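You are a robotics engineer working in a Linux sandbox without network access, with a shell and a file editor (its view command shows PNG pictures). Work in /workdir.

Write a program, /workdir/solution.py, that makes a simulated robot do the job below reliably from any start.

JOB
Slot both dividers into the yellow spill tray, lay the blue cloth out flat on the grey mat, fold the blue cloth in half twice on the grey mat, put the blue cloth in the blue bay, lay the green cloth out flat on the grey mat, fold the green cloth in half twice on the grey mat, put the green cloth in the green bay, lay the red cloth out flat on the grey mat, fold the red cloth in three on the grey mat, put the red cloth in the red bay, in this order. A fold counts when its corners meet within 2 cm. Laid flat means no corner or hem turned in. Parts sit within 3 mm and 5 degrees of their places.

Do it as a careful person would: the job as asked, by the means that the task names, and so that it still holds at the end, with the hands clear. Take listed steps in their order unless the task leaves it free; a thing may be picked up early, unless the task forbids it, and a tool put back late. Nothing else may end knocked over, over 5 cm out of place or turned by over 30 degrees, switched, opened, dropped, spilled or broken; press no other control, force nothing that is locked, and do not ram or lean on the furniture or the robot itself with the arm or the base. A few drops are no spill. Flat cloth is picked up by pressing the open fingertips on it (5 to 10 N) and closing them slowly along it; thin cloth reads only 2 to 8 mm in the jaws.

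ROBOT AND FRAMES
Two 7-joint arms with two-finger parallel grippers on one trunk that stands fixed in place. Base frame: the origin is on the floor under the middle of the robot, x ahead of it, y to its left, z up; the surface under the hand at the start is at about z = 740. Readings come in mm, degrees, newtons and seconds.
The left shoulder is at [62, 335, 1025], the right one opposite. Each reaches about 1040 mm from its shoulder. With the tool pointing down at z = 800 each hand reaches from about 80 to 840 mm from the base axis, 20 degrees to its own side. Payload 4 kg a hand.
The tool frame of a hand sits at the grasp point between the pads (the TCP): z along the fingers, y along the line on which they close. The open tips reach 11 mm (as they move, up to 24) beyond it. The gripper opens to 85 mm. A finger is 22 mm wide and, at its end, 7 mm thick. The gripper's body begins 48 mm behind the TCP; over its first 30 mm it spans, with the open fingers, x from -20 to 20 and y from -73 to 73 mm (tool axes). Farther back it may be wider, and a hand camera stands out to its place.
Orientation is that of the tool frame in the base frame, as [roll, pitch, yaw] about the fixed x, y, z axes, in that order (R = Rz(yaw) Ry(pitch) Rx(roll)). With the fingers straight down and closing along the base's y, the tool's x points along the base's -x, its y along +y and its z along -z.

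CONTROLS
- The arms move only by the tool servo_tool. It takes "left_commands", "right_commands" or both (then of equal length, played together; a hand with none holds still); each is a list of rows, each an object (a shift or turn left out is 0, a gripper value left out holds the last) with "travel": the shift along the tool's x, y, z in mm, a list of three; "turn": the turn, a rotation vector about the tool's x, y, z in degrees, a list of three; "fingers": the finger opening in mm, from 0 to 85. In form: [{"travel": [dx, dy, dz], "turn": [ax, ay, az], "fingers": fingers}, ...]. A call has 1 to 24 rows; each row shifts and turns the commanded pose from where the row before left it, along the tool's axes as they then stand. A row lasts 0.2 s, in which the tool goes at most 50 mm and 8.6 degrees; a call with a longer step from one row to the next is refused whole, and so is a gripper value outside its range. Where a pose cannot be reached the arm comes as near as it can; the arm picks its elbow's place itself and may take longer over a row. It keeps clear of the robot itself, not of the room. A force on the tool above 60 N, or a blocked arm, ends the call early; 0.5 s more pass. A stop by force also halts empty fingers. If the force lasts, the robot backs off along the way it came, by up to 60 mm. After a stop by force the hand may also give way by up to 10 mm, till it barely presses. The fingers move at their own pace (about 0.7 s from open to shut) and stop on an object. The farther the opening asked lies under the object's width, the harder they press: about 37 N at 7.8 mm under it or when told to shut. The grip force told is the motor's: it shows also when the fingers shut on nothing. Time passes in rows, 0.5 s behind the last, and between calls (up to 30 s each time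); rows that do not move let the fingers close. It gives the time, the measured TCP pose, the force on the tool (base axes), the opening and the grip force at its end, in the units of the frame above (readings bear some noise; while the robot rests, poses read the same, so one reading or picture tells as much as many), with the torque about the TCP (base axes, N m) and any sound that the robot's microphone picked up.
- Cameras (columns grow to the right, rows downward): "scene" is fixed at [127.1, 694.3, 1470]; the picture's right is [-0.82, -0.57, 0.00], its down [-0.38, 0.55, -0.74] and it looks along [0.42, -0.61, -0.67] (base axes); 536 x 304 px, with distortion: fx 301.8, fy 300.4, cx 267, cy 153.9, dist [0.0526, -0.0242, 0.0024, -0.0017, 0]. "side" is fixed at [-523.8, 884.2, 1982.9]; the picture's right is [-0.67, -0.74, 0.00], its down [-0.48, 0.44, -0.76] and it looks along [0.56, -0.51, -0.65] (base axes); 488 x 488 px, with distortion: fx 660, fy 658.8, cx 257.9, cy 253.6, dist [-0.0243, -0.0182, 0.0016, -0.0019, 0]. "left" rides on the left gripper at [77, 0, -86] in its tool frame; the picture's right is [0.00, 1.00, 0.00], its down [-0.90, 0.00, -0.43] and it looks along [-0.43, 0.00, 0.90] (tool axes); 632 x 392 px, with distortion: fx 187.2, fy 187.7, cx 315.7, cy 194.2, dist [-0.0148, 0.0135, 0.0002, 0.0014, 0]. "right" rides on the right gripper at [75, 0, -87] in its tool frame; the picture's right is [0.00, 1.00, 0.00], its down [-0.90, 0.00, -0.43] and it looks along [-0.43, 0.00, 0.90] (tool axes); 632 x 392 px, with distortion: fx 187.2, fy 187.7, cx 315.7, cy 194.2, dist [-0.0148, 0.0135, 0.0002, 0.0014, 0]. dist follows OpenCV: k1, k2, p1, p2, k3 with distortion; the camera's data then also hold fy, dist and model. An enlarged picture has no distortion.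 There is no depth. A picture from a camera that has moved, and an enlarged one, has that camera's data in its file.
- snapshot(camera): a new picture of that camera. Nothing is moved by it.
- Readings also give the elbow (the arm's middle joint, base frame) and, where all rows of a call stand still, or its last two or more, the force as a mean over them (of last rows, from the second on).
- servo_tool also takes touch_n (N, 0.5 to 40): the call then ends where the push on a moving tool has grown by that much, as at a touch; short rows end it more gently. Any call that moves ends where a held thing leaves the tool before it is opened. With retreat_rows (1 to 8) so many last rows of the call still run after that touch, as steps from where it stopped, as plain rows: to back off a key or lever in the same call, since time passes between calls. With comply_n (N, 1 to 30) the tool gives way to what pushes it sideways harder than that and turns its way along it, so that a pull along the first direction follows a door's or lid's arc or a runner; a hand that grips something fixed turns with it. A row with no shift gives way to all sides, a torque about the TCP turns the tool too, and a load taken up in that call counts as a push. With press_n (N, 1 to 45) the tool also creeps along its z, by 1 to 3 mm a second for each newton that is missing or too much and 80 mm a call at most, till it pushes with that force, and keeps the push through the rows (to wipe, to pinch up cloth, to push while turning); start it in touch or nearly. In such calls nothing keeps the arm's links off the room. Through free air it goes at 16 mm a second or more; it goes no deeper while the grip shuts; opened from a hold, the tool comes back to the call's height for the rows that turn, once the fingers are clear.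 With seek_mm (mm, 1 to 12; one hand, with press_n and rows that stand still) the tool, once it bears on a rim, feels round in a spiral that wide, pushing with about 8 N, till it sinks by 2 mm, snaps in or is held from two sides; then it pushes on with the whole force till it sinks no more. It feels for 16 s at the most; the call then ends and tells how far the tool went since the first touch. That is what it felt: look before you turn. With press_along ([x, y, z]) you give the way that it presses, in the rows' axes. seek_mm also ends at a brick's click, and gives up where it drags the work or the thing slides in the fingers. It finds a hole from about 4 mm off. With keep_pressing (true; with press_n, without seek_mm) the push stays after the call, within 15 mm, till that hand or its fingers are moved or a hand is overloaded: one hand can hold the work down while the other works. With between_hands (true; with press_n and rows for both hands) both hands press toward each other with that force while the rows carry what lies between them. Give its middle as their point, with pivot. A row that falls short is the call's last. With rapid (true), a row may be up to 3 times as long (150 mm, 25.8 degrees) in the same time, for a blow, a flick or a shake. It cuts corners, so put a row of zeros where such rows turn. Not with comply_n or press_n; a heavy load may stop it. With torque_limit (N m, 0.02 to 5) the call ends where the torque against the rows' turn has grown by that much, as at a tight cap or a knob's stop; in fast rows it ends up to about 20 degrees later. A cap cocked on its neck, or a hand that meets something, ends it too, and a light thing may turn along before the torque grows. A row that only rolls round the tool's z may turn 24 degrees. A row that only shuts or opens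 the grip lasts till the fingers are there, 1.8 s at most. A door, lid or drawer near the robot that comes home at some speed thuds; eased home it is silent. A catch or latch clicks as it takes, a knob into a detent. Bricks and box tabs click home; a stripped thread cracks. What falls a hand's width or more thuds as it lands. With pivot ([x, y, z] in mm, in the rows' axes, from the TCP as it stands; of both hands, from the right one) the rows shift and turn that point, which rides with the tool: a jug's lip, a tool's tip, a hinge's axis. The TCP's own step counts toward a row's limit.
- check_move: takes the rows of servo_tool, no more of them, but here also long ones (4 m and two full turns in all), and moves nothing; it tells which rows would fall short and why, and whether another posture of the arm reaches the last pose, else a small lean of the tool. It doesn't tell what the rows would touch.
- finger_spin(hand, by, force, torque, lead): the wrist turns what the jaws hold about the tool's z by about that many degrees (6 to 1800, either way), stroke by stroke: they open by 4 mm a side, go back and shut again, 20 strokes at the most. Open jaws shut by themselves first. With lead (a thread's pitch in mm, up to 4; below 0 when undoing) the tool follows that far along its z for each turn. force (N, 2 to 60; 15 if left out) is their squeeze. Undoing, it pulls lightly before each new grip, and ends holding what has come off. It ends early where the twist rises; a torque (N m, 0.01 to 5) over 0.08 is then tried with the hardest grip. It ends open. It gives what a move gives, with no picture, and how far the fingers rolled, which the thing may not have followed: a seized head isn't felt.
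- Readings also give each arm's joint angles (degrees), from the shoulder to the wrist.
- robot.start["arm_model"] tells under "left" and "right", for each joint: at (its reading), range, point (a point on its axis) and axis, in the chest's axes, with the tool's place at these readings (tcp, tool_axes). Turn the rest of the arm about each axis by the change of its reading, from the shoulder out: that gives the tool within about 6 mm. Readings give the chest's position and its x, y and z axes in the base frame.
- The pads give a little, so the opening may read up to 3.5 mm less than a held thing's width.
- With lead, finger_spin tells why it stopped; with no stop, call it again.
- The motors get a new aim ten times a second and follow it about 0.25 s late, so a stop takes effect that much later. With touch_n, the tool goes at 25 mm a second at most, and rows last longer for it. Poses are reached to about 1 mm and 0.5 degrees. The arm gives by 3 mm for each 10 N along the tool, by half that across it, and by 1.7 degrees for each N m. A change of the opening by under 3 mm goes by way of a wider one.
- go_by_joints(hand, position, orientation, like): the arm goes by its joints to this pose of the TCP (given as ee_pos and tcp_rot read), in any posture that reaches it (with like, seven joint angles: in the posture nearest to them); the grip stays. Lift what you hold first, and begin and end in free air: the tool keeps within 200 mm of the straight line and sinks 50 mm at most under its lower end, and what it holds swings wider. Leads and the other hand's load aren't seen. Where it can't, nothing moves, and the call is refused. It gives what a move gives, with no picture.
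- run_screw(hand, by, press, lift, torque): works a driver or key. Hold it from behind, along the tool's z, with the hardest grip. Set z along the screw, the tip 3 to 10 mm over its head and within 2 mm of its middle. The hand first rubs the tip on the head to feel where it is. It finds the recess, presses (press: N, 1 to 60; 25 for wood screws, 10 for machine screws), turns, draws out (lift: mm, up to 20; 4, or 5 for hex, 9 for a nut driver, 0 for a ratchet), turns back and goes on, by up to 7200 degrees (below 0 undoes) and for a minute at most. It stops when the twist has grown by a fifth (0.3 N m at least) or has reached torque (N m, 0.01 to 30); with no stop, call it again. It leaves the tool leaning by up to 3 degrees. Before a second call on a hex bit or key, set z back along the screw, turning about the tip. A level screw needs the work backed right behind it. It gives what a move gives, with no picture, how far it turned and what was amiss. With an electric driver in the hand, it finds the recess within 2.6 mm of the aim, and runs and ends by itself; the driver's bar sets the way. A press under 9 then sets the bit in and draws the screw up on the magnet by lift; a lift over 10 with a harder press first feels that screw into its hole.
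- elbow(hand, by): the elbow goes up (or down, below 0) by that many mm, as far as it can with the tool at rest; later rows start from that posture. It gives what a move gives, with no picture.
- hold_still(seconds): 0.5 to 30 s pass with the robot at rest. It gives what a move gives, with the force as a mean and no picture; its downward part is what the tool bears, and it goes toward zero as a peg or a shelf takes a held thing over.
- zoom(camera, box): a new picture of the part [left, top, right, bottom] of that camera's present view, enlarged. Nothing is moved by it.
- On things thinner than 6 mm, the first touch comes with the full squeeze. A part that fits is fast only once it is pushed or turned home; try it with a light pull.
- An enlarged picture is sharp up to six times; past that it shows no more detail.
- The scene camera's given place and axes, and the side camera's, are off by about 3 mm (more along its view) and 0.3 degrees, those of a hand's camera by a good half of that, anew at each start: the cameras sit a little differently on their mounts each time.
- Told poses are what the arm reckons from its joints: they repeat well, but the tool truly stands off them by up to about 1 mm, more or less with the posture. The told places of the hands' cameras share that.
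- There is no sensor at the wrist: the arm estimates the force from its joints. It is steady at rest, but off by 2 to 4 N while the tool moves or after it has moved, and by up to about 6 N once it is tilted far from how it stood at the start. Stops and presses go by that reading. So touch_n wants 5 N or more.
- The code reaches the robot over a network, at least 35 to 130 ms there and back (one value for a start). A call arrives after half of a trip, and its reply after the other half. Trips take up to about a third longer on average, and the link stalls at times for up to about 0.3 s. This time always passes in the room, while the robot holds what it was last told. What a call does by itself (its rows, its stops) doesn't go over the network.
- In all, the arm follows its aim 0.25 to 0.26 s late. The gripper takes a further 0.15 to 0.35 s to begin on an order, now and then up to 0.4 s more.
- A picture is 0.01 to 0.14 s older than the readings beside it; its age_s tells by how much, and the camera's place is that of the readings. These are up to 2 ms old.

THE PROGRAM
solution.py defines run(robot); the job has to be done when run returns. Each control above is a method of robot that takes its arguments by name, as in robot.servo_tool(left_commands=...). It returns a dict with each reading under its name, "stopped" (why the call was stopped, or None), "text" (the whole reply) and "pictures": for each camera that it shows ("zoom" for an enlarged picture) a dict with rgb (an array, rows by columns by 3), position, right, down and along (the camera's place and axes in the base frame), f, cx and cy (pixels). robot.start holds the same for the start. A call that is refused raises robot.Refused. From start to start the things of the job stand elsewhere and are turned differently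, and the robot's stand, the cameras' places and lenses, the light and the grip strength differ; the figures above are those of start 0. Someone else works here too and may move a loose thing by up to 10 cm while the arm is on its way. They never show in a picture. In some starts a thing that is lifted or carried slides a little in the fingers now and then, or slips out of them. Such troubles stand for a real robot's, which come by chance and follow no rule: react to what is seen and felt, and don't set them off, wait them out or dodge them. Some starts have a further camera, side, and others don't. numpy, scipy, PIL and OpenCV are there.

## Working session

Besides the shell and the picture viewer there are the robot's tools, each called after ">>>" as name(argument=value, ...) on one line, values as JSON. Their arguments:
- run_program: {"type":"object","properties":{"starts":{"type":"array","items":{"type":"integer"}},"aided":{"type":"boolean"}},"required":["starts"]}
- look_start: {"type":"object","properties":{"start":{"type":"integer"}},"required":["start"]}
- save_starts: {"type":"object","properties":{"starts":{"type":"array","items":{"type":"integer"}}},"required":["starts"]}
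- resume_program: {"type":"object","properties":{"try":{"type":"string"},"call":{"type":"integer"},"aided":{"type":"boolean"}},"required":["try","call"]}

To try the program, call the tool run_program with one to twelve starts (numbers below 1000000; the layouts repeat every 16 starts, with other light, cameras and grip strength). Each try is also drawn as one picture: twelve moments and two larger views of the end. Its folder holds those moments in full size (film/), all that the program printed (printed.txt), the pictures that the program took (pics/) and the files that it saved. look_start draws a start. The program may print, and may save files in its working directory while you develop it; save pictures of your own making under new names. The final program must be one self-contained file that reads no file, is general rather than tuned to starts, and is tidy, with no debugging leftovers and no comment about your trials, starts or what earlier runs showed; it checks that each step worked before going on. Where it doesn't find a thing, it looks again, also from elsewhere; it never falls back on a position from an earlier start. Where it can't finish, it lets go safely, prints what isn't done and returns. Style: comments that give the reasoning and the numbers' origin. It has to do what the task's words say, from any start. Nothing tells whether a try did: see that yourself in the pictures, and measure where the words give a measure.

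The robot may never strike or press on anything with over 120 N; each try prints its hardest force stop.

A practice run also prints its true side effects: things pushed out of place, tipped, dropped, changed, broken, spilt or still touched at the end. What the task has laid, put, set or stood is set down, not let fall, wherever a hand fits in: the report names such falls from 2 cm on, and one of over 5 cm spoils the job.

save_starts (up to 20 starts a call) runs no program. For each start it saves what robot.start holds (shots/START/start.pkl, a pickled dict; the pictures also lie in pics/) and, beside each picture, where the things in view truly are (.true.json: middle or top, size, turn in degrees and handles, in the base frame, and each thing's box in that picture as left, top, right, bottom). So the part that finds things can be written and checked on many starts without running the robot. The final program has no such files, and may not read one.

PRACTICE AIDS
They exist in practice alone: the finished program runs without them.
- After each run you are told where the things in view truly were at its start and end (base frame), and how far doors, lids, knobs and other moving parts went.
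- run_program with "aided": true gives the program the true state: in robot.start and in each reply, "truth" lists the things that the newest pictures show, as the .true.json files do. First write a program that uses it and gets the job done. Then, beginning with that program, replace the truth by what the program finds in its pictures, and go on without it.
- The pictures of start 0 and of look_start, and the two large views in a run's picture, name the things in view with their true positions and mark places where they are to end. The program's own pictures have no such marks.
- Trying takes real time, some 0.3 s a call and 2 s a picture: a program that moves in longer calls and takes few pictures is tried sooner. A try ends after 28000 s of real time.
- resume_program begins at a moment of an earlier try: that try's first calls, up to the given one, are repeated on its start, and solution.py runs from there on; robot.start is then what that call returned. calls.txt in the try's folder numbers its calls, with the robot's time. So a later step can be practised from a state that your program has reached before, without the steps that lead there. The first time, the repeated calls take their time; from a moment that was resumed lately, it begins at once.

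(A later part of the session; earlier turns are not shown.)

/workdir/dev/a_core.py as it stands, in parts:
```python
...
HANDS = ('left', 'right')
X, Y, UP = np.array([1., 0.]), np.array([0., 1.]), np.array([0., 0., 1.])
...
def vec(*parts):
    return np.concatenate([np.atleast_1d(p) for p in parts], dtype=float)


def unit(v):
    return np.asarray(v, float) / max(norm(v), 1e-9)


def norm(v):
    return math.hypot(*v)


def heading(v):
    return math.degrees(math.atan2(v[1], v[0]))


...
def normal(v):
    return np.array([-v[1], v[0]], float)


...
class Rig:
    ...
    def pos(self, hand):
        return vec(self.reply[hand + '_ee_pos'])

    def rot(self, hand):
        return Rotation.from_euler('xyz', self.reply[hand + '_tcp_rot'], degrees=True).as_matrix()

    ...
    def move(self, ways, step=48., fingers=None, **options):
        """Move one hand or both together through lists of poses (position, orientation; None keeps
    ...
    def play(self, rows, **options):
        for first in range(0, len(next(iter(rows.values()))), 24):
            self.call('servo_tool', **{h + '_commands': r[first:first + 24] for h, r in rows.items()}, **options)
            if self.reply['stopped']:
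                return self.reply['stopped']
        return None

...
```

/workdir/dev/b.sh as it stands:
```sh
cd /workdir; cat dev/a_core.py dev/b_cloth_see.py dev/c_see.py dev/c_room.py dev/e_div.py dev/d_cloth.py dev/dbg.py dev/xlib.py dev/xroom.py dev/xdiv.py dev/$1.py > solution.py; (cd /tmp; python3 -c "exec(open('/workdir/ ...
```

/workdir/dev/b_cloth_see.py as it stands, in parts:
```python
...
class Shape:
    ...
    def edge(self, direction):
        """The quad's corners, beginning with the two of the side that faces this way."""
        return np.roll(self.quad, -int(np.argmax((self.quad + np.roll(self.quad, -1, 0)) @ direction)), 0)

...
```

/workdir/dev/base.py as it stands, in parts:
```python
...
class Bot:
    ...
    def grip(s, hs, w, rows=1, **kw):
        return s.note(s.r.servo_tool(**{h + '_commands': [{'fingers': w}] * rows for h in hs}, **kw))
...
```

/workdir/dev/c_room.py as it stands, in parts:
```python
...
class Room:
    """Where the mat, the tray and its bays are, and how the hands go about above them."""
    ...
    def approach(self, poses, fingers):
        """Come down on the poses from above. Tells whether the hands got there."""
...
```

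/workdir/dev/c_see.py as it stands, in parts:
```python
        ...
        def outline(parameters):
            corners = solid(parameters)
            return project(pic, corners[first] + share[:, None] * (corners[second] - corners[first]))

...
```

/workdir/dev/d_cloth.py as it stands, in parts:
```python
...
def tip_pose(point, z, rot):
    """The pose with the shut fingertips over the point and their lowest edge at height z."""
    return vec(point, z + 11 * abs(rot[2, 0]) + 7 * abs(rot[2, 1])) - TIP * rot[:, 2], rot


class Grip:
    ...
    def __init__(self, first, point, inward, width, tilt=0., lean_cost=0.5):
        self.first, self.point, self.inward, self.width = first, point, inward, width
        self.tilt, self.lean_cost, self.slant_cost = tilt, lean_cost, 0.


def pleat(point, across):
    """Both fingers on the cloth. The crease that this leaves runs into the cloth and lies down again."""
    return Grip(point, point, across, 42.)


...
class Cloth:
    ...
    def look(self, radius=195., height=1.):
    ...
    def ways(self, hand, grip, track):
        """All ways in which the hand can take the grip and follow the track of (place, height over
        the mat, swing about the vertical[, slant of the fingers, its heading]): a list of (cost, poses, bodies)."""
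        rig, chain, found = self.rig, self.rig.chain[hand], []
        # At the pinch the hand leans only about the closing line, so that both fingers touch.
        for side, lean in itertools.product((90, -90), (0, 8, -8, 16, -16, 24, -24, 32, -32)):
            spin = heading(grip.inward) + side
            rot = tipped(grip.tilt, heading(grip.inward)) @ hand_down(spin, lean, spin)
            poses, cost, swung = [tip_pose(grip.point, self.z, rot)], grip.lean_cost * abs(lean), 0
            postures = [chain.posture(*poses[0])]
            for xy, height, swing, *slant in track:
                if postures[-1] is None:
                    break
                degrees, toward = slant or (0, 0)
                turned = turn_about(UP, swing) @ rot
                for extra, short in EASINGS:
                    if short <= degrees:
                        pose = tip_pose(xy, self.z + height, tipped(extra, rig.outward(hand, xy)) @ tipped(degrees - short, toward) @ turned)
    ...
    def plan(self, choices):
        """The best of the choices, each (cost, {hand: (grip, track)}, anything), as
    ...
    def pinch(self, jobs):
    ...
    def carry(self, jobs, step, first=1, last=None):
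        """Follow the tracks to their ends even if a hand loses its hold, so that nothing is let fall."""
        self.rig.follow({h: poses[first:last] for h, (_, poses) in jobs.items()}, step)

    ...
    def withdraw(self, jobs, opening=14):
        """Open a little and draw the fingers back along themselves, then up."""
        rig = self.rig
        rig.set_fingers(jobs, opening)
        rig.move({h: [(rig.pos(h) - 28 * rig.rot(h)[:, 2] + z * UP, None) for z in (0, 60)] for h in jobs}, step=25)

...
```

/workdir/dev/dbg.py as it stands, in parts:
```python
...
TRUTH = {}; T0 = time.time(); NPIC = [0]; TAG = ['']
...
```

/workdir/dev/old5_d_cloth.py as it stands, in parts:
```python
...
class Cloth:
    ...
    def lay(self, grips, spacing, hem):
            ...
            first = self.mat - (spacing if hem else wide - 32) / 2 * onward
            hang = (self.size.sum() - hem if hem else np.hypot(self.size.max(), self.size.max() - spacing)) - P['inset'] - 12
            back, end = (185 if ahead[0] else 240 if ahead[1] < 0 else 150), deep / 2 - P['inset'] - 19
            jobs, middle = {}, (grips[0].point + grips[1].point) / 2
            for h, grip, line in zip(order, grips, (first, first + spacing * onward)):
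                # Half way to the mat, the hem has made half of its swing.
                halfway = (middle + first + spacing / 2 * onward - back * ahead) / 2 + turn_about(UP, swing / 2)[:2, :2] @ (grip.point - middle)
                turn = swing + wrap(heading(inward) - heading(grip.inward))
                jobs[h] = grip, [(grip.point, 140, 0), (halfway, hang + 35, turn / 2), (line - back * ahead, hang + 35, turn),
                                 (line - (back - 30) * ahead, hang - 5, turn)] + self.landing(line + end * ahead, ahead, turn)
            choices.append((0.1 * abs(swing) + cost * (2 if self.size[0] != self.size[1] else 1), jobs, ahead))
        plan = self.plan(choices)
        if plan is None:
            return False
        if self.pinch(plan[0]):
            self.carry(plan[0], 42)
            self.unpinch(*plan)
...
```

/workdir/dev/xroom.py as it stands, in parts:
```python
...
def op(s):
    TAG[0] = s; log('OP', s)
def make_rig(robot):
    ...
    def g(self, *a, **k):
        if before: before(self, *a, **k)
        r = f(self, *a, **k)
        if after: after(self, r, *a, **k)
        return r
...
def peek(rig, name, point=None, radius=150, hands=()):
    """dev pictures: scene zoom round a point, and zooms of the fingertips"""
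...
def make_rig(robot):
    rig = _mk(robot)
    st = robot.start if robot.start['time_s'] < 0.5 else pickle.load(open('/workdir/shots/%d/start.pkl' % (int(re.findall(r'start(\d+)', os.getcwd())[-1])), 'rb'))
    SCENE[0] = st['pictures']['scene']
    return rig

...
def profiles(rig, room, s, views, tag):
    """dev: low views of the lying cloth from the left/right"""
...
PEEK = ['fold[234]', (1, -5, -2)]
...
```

View /tmp/m.png

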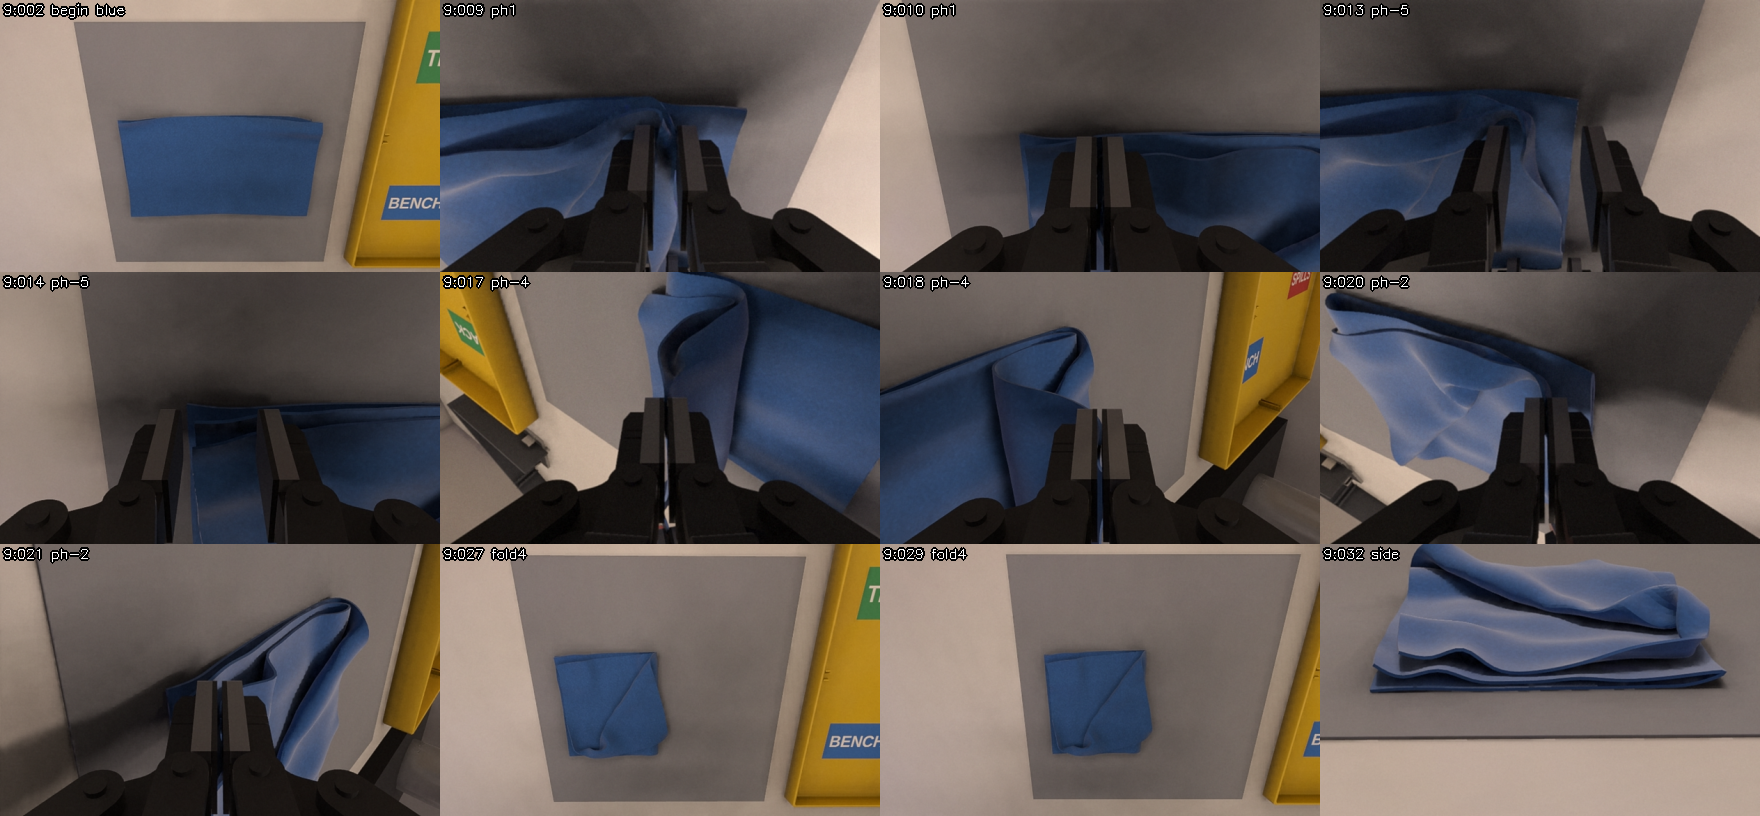

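```bash
cd /workdir; python3 - <<'EOF'
s=open('dev/d_cloth.py').read()
s=s.replace("""        self.tilt, self.lean_cost, self.slant_cost = tilt, lean_cost, 0.
""","""        self.tilt, self.lean_cost, self.slant_cost = tilt, lean_cost, 0.
        self.lean = 0.  # The lean wished for, toward the left of `inward`.
""")
s=s.replace("""            poses, cost, swung = [tip_pose(grip.point, self.z, rot)], grip.lean_cost * abs(lean), 0
""","""            poses, cost, swung = [tip_pose(grip.point, self.z, rot)], grip.lean_cost * abs(lean * side / 90 - grip.lean), 0
""")
open('dev/d_cloth.py','w').write(s)
EOF
cat > dev/x22.py <<'EOF'
def quick_room(rig):
    room = Room(rig); room.mat = vec(TRUTH['grey mat']['top'][:2]); room.tray = vec(room.mat + (30, -350), 0)
    room.labels = {'blue': vec(-85, 67), 'green': vec(85, 67), 'red': vec(0, -83)}
    return room
def edge_point(s, side):
    a, b, c, d = s.edge(side); e = unit(b - a); m = (a + b) / 2
    near = (np.abs((s.outline - m) @ e) < 25) & (np.abs((s.outline - m) @ normal(e)) < 30)
    return m + normal(e) * np.median((s.outline[near] - m) @ normal(e)), e
def push_back(C, s, side, by):
    rig = C.rig; m, e = edge_point(s, side); g = pleat(m + 22 * normal(e), e); g.lean, g.lean_cost = 16, 1
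    jobs, _ = C.plan([(0, {h: (g, [])}, None) for h in HANDS]); h = next(iter(jobs))
    C.room.approach({h: (jobs[h][1][0][0] + 4 * UP, jobs[h][1][0][1])}, {h: 70})
    rig.play({h: [{}] * 6}, press_n=5)
    rig.play({h: [{'travel': (rig.rot(h).T @ vec(normal(e) * by / 4, 0)).tolist()}] * 4}, press_n=5)
    rig.move({h: (rig.pos(h) + 60 * UP, None)})
def halve2(C, s, side, ahead, inset=3.5, lean=24):
    rig = C.rig; m, e = edge_point(s, side); n = normal(e); sp, _ = edge_point(s, -side)
    a, b, c, d = s.edge(side); hang = norm(b - a) / 2 - 18
    O = pleat(m + (inset + 11 * np.cos(np.radians(lean))) * n, e); O.lean, O.lean_cost = lean, 5
    S = pleat(sp - 16 * n, e); S.lean, S.lean_cost = -8, .3
    def track(g):
        end = g.point + (hang / 2 - 10) * ahead
        return [(g.point, hang + 25, 0), (end - 1.3 * hang * ahead, hang + 25, 0)] + [
            (end - k * hang * ahead, 6 + z * hang, 0, slant, heading(-ahead)) for k, z, slant in ((1.0, 0.93, 0), (0.6, 0.6, 10), (0.2, 0.25, 30), (0, 0.03, 30))]
    O.slant_cost = S.slant_cost = .1
    jobs, _ = C.plan([(0, dict(zip(order, ((O, track(O)), (S, track(S))))), None) for order in (HANDS, HANDS[::-1])])
    if not C.pinch(jobs): return
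    peek(rig, 'shut', hands=list(jobs))
    C.carry(jobs, 25, 1, 3); peek(rig, 'up', point=vec(m, 800), hands=list(jobs))
    C.carry(jobs, 25, 3); C.withdraw(jobs)
def run(robot):
    rig = make_rig(robot); room = quick_room(rig); C = Cloth(rig, room, 'blue'); C.place = room.mat; PEEK[0] = 'none'
    op('begin blue'); s = C.look(170, 3)
    op('push'); push_back(C, s, X, 12); s = C.look(170, 1)
    op('fold4'); halve2(C, s, X, -Y); s = C.look(170, 5)
    profiles(rig, room, s, [('left', -90)], 'side')
EOF
bash dev/b.sh x22
```

```text
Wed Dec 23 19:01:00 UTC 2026
```

>>> resume_program(try="034_start9", call=77, aided=true)

```text
start 9: the program ran to its end; ended at 229 s after 31 calls; force stops 0; side effects: none; picture: runs/039_start9/film.png
truly, at the start (base frame, mm): long divider middle [811.0, -153.0, 760.0], turned -128.0 degrees; short divider middle [691.0, -164.0, 765.0], turned -94.0 degrees; blue cloth middle [404.0, 391.0, 756.0], its own corners [[366.0, 468.0, 741.0], [356.0, 356.0, 741.0], [481.0, 275.0, 745.0], [495.0, 463.0, 741.0]], 41% lying open; grey mat top [425.0, 110.0, 741.0], turned -90.0 degrees; blue bay top [369.0, -172.0, 744.0], turned -90.0 degrees; green cloth middle [737.0, 438.0, 753.0], its own corners [[755.0, 484.0, 741.0], [806.0, 422.0, 742.0], [733.0, 502.0, 758.0], [650.0, 500.0, 741.0]], 25% lying open; green bay top [540.0, -172.0, 744.0], turned -90.0 degrees; red cloth middle [704.0, 178.0, 758.0], its own corners [[666.0, 199.0, 741.0], [727.0, 85.0, 742.0], [679.0, 218.0, 764.0], [662.0, 293.0, 741.0]], 24% lying open; red bay top [455.0, -324.0, 744.0], turned -90.0 degrees; spill tray middle [455.0, -240.0, 757.0], turned -90.0 degrees; divider stand middle [713.0, -166.0, 748.0], turned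 -94.0 degrees
truly, at the end (base frame, mm): long divider middle [811.0, -153.0, 760.0], turned -128.0 degrees; short divider middle [691.0, -164.0, 765.0], turned -94.0 degrees; blue cloth middle [394.0, 128.0, 752.0], its own corners [[436.0, 164.0, 742.0], [464.0, 177.0, 747.0], [466.0, 168.0, 744.0], [374.0, 145.0, 742.0]], 28% lying open; grey mat top [425.0, 110.0, 741.0], turned -90.0 degrees; blue bay top [369.0, -172.0, 744.0], turned -90.0 degrees; green cloth middle [737.0, 438.0, 753.0], its own corners [[755.0, 484.0, 741.0], [806.0, 422.0, 742.0], [733.0, 502.0, 758.0], [650.0, 500.0, 741.0]], 25% lying open; green bay top [540.0, -172.0, 744.0], turned -90.0 degrees; red cloth middle [704.0, 178.0, 758.0], its own corners [[666.0, 199.0, 741.0], [727.0, 85.0, 742.0], [679.0, 218.0, 764.0], [662.0, 293.0, 741.0]], 24% lying open; red bay top [455.0, -324.0, 744.0], turned -90.0 degrees; spill tray middle [455.0, -240.0, 757.0], turned -90.0 degrees; divider stand middle [713.0, -166.0, 748.0], turned -94.0 degrees
```

```bash
cd /workdir; cat runs/039_start9/log.txt | cut -c1-210; cat runs/039_start9/printed.txt; RAW=1 python3 dev/show.py 3 560 runs/039_start9/p*.pkl
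```

```text
   0 /workdir/runs/039_start9
   0 OP begin blue
   1 #1 t=177.9  L p=[ 394.   109.7 1053.3] F=[ 2.4 -2.4 -0.1] gap=14.0 q=[ 46  13  16  91  -4  77 -30] R p=[ 419.9 -269.5  959.8] F=[ 1.1 -0.5  0.4] gap=13.6 q=[ 27  14  22 109  -6  59  -3] 
   1    K [[476, 240, 742], [472, 236, 757], [472, -17, 759], [477, -6, 742]]
   2 #2 zoom left begin blue
   3 STATE 0.5 761.0 edges [246.  16. 253.  21.] diag 258 243 [[476, 240, 742], [472, 236, 757], [472, -17, 759], [477, -6, 742]]
   3 SEEN 33153 [257. 129. 263. 128.] [2. 1. 8. 4.] [[352, 238], [353, -19], [482, -22], [480, 240]] EXT [266. 132.]
   3 OP push
   3 PLAN [('left', 16)] [16]
   4 #3 t=180.3  L p=[466.7 108.3 835.1] F=[0.4 1.1 0.9] gap=70.3 q=[ 31  44  12  84 -15  68 -14] R p=[ 419.4 -270.8  959.9] F=[ 0.8 -0.9  0.7] gap=13.6 q=[ 27  14  22 109  -6  59  -3] 
   4    K [[476, 240, 742], [472, 236, 757], [472, -17, 759], [477, -6, 742]]
   5 #4 t=181.3  L p=[466.5 109.1 771.4] F=[ 1.6 -0.2 -0.2] gap=70.3 q=[ 31  50  12  87 -18  60 -11] 
   5    K [[476, 240, 742], [472, 236, 757], [472, -17, 759], [477, -6, 742]]
   9 #5 t=183.0 {'press_n': 5} L p=[464.  109.1 762.5] F=[ 1.5 -0.5  3.3] gap=70.3 q=[ 31  51  12  88 -18  58 -11] 
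   9    K [[476, 240, 742], [473, 236, 757], [472, -17, 759], [477, -6, 742]]
  12 #6 t=184.4 {'press_n': 5} L p=[452.3 109.1 762.1] F=[ 4.7 -1.9  1.9] gap=70.3 q=[ 31  50  11  90 -18  57 -11] 
  12    K [[476, 240, 742], [469, 233, 756], [469, -14, 757], [477, -6, 742]]
  14 #7 t=185.4  L p=[451.  109.2 821.4] F=[ 1.5 -2.2 -2.2] gap=70.3 q=[ 32  44  12  89 -16  64 -13] 
  14    K [[476, 240, 742], [468, 234, 756], [470, -14, 758], [477, -6, 742]]
  15 #8 t=187.7  L p=[ 385.9  106.4 1050.2] F=[ 1.9 -0.3  0.4] gap=70.3 q=[ 46  12  14  92  -3  76 -31] R p=[ 419.9 -270.4  960.3] F=[0.8 0.3 1. ] gap=13.6 q=[ 27  13  22 109  -6  59  -3] 
  15    K [[476, 240, 742], [468, 234, 756], [470, -14, 758], [477, -6, 742]]
  16 #9 zoom left push
  17 STATE 0.51 761.0 edges [246.  17. 248.  19.] diag 255 241 [[476, 240, 742], [468, 234, 756], [470, -14, 758], [477, -6, 742]]
  17 SEEN 33449 [260. 130. 262. 128.] [ 0.  2. 12.  4.] [[353, 240], [353, -20], [483, -21], [480, 241]] EXT [264. 133.]
  17 OP fold4
  17 PLAN [('right', 24), ('left', 8)] [38, 31]
  23 #10 t=194.8  L p=[340.9 135.2 846.3] F=[ 0.8 -1.3 -0.1] gap=42.3 q=[ 31  20 -10 128  20  27 122] R p=[501.8  85.1 846.4] F=[0.8 0.3 0.3] gap=42.3 q=[ 38  69   9  30 -22 102 -33] 
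  23    K [[476, 240, 742], [468, 234, 756], [470, -14, 758], [477, -6, 742]]
  24 #11 t=195.5  L p=[366.5 110.6 836.6] F=[ 1.  -1.5 -0.5] gap=42.3 q=[ 33  25  -9 123  19  28 122] R p=[476.8 109.9 836.4] F=[ 2.  -0.6  0.7] gap=42.3 q=[ 41  68   9  33 -22  99 -35] 
  24    K [[476, 240, 742], [468, 234, 756], [470, -14, 758], [477, -6, 742]]
  25 #12 t=196.5  L p=[366.6 110.3 767.6] F=[ 1.2 -0.4 -0.1] gap=42.3 q=[ 38  35  -2 126  25  14 116] R p=[478.2 110.2 768.9] F=[ 2.5 -1.3  0.6] gap=42.3 q=[ 41  73  10  35 -24  93 -33] 
  25    K [[476, 240, 742], [468, 234, 756], [470, -14, 758], [477, -6, 742]]
  30 #13 t=198.7 {'press_n': 7.0} L p=[366.9 109.5 766.3] F=[ 1.3 -1.1  8.5] gap=42.3 q=[ 38  35  -2 126  25  14 115] R p=[477.7 110.1 767.3] F=[ 2.7 -1.7  5.7] gap=42.7 q=[ 42  72  10  36 -24  92 -33] 
  30    K [[476, 240, 742], [468, 234, 756], [470, -14, 758], [477, -6, 742]]
  52 #14 t=204.2 {'press_n': 7.0} L p=[368.4 107.4 769. ] F=[ 2.  -2.6  7.6] gap=6.6 q=[ 38  34  -2 126  26  14 115] R p=[477.8 108.3 769.1] F=[ 1.  -5.3  7.5] gap=4.5 q=[ 42  72  10  37 -24  92 -32] 
  52    K [[482, 227, 742], [468, 219, 755], [468, -3, 749], [479, -1, 742]]
  52 PINCH [4.5, 6.6] [116, 158] [3, 3]
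  53 #15 zoom right shut
  55 #16 zoom left shut
  67 #17 t=207.9  L p=[364.8 212.  901.6] F=[ 1.5 -1.6  0.3] gap=2.4 q=[ 11  11 -16 126  12  37 144] R p=[473.7 206.7 900.9] F=[1.4 0.2 0.7] gap=2.1 q=[ 46  62   8  34 -25  88 -37] 
  67    K [[435, 164, 742], [463, 218, 764], [458, 185, 768], [372, 143, 742]]
  67    corner in tool right [ 15.1  49.2 125.4] left [-73.9 -29.5 144.7]
  68 #18 zoom scene up
  69 #19 zoom right up
  69 #20 zoom left up
  80 #21 t=210.7  L p=[367.1  50.7 775.9] F=[ 2.8 -0.7  2.4] gap=2.4 q=[ 57  50  -3  94  28  61 103] R p=[478.   53.2 776.2] F=[ 0.4  0.4 -0.3] gap=2.1 q=[ 22  60  -3  72 -37  66   4] 
  80    K [[436, 164, 742], [465, 175, 749], [466, 168, 745], [374, 145, 742]]
  80    corner in tool right [ 24.5 -83.5  82. ] left [ 3.1 64.9 76.6]
  84 #22 t=211.8  L p=[367.2  50.9 776.1] F=[3.7 0.4 1.3] gap=14.3 q=[ 56  50  -3  94  28  62 104] R p=[478.5  52.9 776.3] F=[ 0.6 -0.6  0.2] gap=14.0 q=[ 22  60  -3  72 -37  66   4] 
  84    K [[436, 164, 742], [465, 177, 747], [466, 168, 744], [374, 145, 742]]
  86 #23 t=213.6  L p=[363.4  37.5 860.8] F=[ 2.1 -0.6  2.1] gap=14.3 q=[ 56  42  -6  90  26  73 108] R p=[490.   40.  858.1] F=[ 0.2 -0.4 -1.5] gap=14.0 q=[ 21  54  -2  70 -35  74   0] 
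  86    K [[436, 164, 742], [464, 177, 747], [466, 168, 744], [374, 145, 742]]
  91 #24 t=218.9  L p=[ 378.5  106.8 1040.2] F=[0.6 0.  0.1] gap=14.3 q=[ 60  13  29  94  -4  75 -15] R p=[ 429.7 -248.7  952.5] F=[ 0.3 -0.9  1. ] gap=14.0 q=[ 20  16  13 106  -8  60  -3] 
  91    K [[436, 164, 742], [464, 177, 747], [466, 168, 744], [374, 145, 742]]
  92 #25 t=220.2  L p=[ 384.4  108.3 1055.1] F=[-1.   1.2 -1.8] gap=14.3 q=[ 59  12  31  92  -6  77 -27] R p=[ 419.7 -270.3  959.2] F=[1.8 0.2 1. ] gap=14.0 q=[ 21  13  14 109  -4  58  -5] 
  92    K [[436, 164, 742], [464, 177, 747], [466, 168, 744], [374, 145, 742]]
  93 #26 t=222.4 {'hand': 'left'} L p=[ 385.   108.4 1055.2] F=[ 1.1  0.9 -0.5] gap=14.3 q=[ 34  12   0  91   0  77 -34] 
  95 #27 zoom left fold4
  95 STATE 0.28 773.0 edges [65. 31. 10. 95.] diag 30 96 [[436, 164, 742], [464, 177, 747], [466, 168, 744], [374, 145, 742]]
  95 SEEN 18613 [144. 116. 147. 159.] [18.  4.  5. 18.] [[307, 181], [361, 48], [477, 48], [465, 195]] EXT [149. 153.]
  99 #28 t=226.3  L p=[402.4 340.4 888.7] F=[-0.7 -2.8 -0.6] gap=84.7 q=[-14  32  23 114 -44  70 -25] R p=[ 420.  -269.9  959.5] F=[ 0.4 -0.9  1.7] gap=14.0 q=[ 21  13  14 109  -4  58  -5] 
  99    K [[436, 164, 742], [464, 177, 747], [466, 168, 744], [374, 145, 742]]
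  99 #29 t=227.3  L p=[401.3 339.  828.6] F=[-0.2 -2.8 -1.2] gap=84.7 q=[-16  39  20 117 -49  63 -18] 
  99    K [[436, 164, 742], [464, 177, 747], [466, 168, 744], [374, 145, 742]]
 100 #30 zoom left side
 101 #31 t=228.8  L p=[402.5 340.1 929.2] F=[-0.3 -0.8 -3.2] gap=84.7 q=[-13  26  23 112 -41  74 -31] 
 101    K [[436, 164, 742], [464, 177, 747], [466, 168, 744], [374, 145, 742]]
```

View /tmp/m.png

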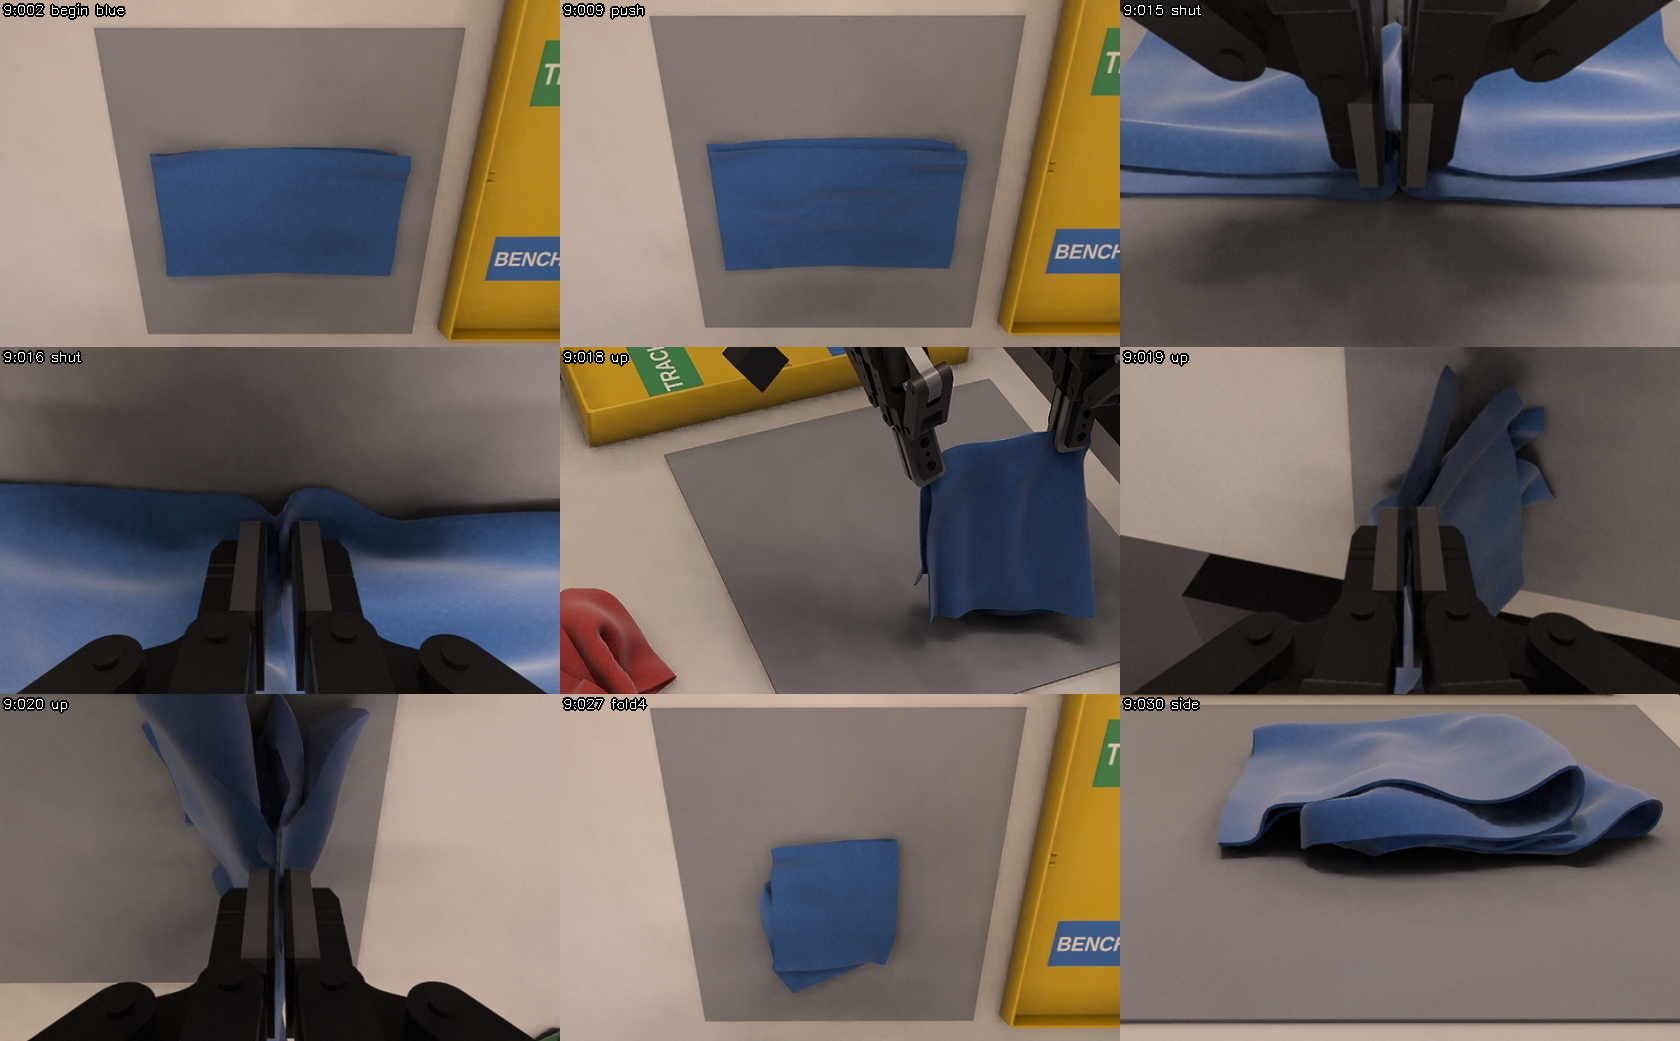

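```bash
cd /workdir; python3 - <<'EOF'
s=open('dev/x22.py').read()
s=s.replace("inset=3.5","inset=5.5").replace("push_back(C, s, X, 12)","push_back(C, s, X, 16)")
s=s.replace("O.lean, O.lean_cost = lean, 5","O.lean, O.lean_cost, O.width = lean, 5, 68.").replace("S.lean, S.lean_cost = -8, .3","S.lean, S.lean_cost, S.width = -8, .3, 68.").replace("sp - 16 * n","sp - 12 * n").replace("norm(b - a) / 2 - 18","norm(b - a) / 2 - 32").replace("hang + 25","hang + 35")
s=s.replace("C.carry(jobs, 25, 1, 3);","rig.move({h: (rig.pos(h) + 30 * UP, None) for h in jobs}); peek(rig, 'low', hands=list(jobs)[:1]); C.carry(jobs, 25, 1, 3);")
open('dev/x22.py','w').write(s)
EOF
bash dev/b.sh x22
```

```text
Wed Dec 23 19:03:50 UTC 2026
```

>>> resume_program(try="034_start9", call=77, aided=true)

```text
start 9: the program ran to its end; ended at 231 s after 32 calls; force stops 0; side effects: none; picture: runs/040_start9/film.png
truly, at the start (base frame, mm): long divider middle [811.0, -153.0, 760.0], turned -128.0 degrees; short divider middle [691.0, -164.0, 765.0], turned -94.0 degrees; blue cloth middle [404.0, 391.0, 756.0], its own corners [[366.0, 468.0, 741.0], [356.0, 356.0, 741.0], [481.0, 275.0, 745.0], [495.0, 463.0, 741.0]], 41% lying open; grey mat top [425.0, 110.0, 741.0], turned -90.0 degrees; blue bay top [369.0, -172.0, 744.0], turned -90.0 degrees; green cloth middle [737.0, 438.0, 753.0], its own corners [[755.0, 484.0, 741.0], [806.0, 422.0, 742.0], [733.0, 502.0, 758.0], [650.0, 500.0, 741.0]], 25% lying open; green bay top [540.0, -172.0, 744.0], turned -90.0 degrees; red cloth middle [704.0, 178.0, 758.0], its own corners [[666.0, 199.0, 741.0], [727.0, 85.0, 742.0], [679.0, 218.0, 764.0], [662.0, 293.0, 741.0]], 24% lying open; red bay top [455.0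, -324.0, 744.0], turned -90.0 degrees; spill tray middle [455.0, -240.0, 757.0], turned -90.0 degrees; divider stand middle [713.0, -166.0, 748.0], turned -94.0 degrees
truly, at the end (base frame, mm): long divider middle [811.0, -153.0, 760.0], turned -128.0 degrees; short divider middle [691.0, -164.0, 765.0], turned -94.0 degrees; blue cloth middle [418.0, 109.0, 752.0], its own corners [[480.0, 168.0, 742.0], [469.0, 171.0, 750.0], [461.0, 123.0, 742.0], [481.0, 152.0, 747.0]], 25% lying open; grey mat top [425.0, 110.0, 741.0], turned -90.0 degrees; blue bay top [369.0, -172.0, 744.0], turned -90.0 degrees; green cloth middle [737.0, 438.0, 753.0], its own corners [[755.0, 484.0, 741.0], [806.0, 422.0, 742.0], [733.0, 502.0, 758.0], [650.0, 500.0, 741.0]], 25% lying open; green bay top [540.0, -172.0, 744.0], turned -90.0 degrees; red cloth middle [704.0, 178.0, 758.0], its own corners [[666.0, 199.0, 741.0], [727.0, 85.0, 742.0], [679.0, 218.0, 764.0], [662.0, 293.0, 741.0]], 24% lying open; red bay top [455.0, -324.0, 744.0], turned -90.0 degrees; spill tray middle [455.0, -240.0, 757.0], turned -90.0 degrees; divider stand middle [713.0, -166.0, 748.0], turned -94.0 degrees
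```

```bash
cd /workdir; cat runs/040_start9/log.txt | sed 's/q=\[[^]]*\]//g' | tail -n +18 | cut -c1-170; cat runs/040_start9/printed.txt; RAW=1 python3 dev/show.py 3 560 $(ls runs/040_start9/p*.pkl | tail -n +2)
```

```text
  14 #7 t=185.6  L p=[446.4 109.  821.3] F=[ 1.6 -1.4 -2.4] gap=70.3  
  14    K [[476, 240, 742], [465, 233, 757], [469, -13, 757], [477, -6, 742]]
  15 #8 t=187.9  L p=[ 387.4  108.  1049.8] F=[ 1.1 -0.3  0.4] gap=70.3  R p=[ 419.8 -269.7  959.4] F=[0.4 0.1 0.7] gap=13.6  
  15    K [[476, 240, 742], [465, 233, 757], [469, -13, 757], [477, -6, 742]]
  16 #9 zoom left push
  17 STATE 0.51 761.0 edges [246.  20. 246.  18.] diag 254 240 [[476, 240, 742], [465, 233, 757], [469, -13, 757], [477, -6, 742]]
  17 SEEN 33427 [260. 130. 261. 128.] [ 1.  2. 13.  3.] [[352, 240], [353, -20], [483, -20], [480, 241]] EXT [265. 133.]
  17 OP fold4
  17 PLAN [('left', 24), ('right', 8)] [37, 24]
  22 #10 t=194.3  L p=[500.6 134.8 846.2] F=[ 2.6 -0.7 -0.1] gap=68.9  R p=[335.8  85.4 845.8] F=[1.3 0.9 1.3] gap=67.9  
  22    K [[476, 240, 742], [465, 233, 757], [469, -13, 757], [477, -6, 742]]
  23 #11 t=195.1  L p=[475.9 109.9 837.4] F=[ 2.8  0.8 -1. ] gap=68.9  R p=[361.5 110.3 837.5] F=[ 1.3 -0.1  0. ] gap=67.9  
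  23    K [[476, 240, 742], [465, 233, 757], [469, -13, 757], [477, -6, 742]]
  25 #12 t=196.8  L p=[475.7 110.3 768.7] F=[ 2.7 -0.7 -1.5] gap=68.9  R p=[361.6 109.6 766.6] F=[ 1.2 -0.1  0.5] gap=67.9  
  25    K [[476, 240, 742], [465, 233, 757], [469, -13, 757], [477, -6, 742]]
  31 #13 t=199.5 {'press_n': 7.0} L p=[472.7 109.9 762.1] F=[2.7 0.8 6.1] gap=68.9  R p=[362.9 110.3 760.4] F=[-0.5 -3.1  7.5] gap=68.9  
  31    K [[477, 240, 742], [466, 232, 756], [470, -12, 757], [477, -6, 742]]
  51 #14 t=205.1 {'press_n': 7.0} L p=[475.1 108.5 769.3] F=[ 2.7 -1.5  6.4] gap=4.9  R p=[363.  111.8 767.9] F=[0.  0.2 7.2] gap=4.5  
  51    K [[481, 210, 742], [469, 207, 755], [467, 10, 749], [476, 11, 742]]
  51 PINCH [4.9, 4.5] [117, 158] [3, 1]
  53 #15 zoom left shut
  54 #16 zoom right shut
  58 #17 t=206.0  L p=[473.9 110.3 794.5] F=[ 2.9  0.6 -1.5] gap=3.8  R p=[363.  110.  793.6] F=[0.2 0.  0.4] gap=3.8  
  58    K [[481, 205, 742], [470, 201, 755], [472, 18, 747], [479, 18, 742]]
  59 #18 zoom left low
  68 #19 t=208.4  L p=[475.8 199.6 901.9] F=[-0.5  0.7 -0.6] gap=3.8  R p=[362.3 198.7 898.9] F=[3.  1.  2.6] gap=3.8  
  68    K [[480, 219, 778], [461, 223, 781], [465, 164, 788], [481, 202, 790]]
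  68    corner in tool left [ 50.5  -2.3 100. ] right [-85.5 -35.6 124.4]
  69 #20 zoom scene up
  70 #21 zoom left up
  71 #22 zoom right up
  83 #23 t=211.4  L p=[476.3  59.3 775.6] F=[2.7 1.1 1.5] gap=3.8  R p=[363.8  62.4 776.1] F=[ 2.9 -0.3  1. ] gap=3.8  
  83    K [[480, 167, 742], [469, 169, 751], [461, 123, 742], [481, 151, 748]]
  83    corner in tool left [ 11.5 -38.5  61.7] right [-92.3  44.1  61.8]
  98 #24 t=217.0  L p=[476.5  59.4 776.1] F=[3.  1.1 1. ] gap=14.0  R p=[363.4  62.3 775.7] F=[ 0.9 -1.2  2. ] gap=14.0  
  98    K [[480, 168, 742], [469, 171, 750], [461, 123, 742], [482, 152, 747]]
 101 #25 t=218.6  L p=[488.2  47.1 858.9] F=[3.8 0.3 0.8] gap=14.0  R p=[361.1  50.9 860.9] F=[ 0.3 -1.6  1.1] gap=14.0  
 101    K [[480, 168, 742], [469, 171, 750], [461, 123, 742], [481, 152, 747]]
 106 #26 t=224.2  L p=[ 389.1  110.2 1046.8] F=[ 2.1  0.3 -0.1] gap=14.0  R p=[ 419.  -255.5  956.3] F=[-0.4  0.3  1.9] gap=14.0  
 106    K [[480, 168, 742], [469, 171, 750], [461, 123, 742], [481, 152, 747]]
 107 #27 t=224.9  L p=[ 383.5  109.7 1054.4] F=[ 3.4 -0.3 -3.3] gap=14.0  R p=[ 421.8 -269.6  960.2] F=[ 0.8 -1.3 -0.1] gap=14.0  
 107    K [[480, 168, 742], [469, 171, 750], [461, 123, 742], [481, 152, 747]]
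 108 #28 zoom left fold4
 109 STATE 0.25 771.0 edges [17. 14. 49. 36.] diag 49 23 [[480, 168, 742], [469, 171, 750], [461, 123, 742], [481, 152, 747]]
 109 SEEN 16044 [130. 131. 128. 123.] [10.  8.  6.  1.] [[349, 51], [479, 40], [485, 171], [357, 173]] EXT [132. 135.]
 112 #29 t=228.8  L p=[418.4 322.5 888.5] F=[-0.1 -1.4 -2.6] gap=85.0  R p=[ 420.7 -268.9  960.5] F=[ 1.7 -0.8  1.7] gap=14.0  
 112    K [[480, 168, 742], [469, 171, 750], [461, 123, 742], [481, 152, 747]]
 113 #30 t=229.7  L p=[418.1 322.9 829. ] F=[ 0.4 -2.5 -0.9] gap=85.0  
 113    K [[480, 168, 742], [469, 171, 750], [461, 123, 742], [481, 152, 747]]
 113 #31 zoom left side
 115 #32 t=231.1  L p=[417.2 322.3 928.9] F=[-0.4 -1.5 -2.4] gap=85.0  
 115    K [[480, 168, 742], [469, 171, 750], [461, 123, 742], [481, 152, 747]]
```

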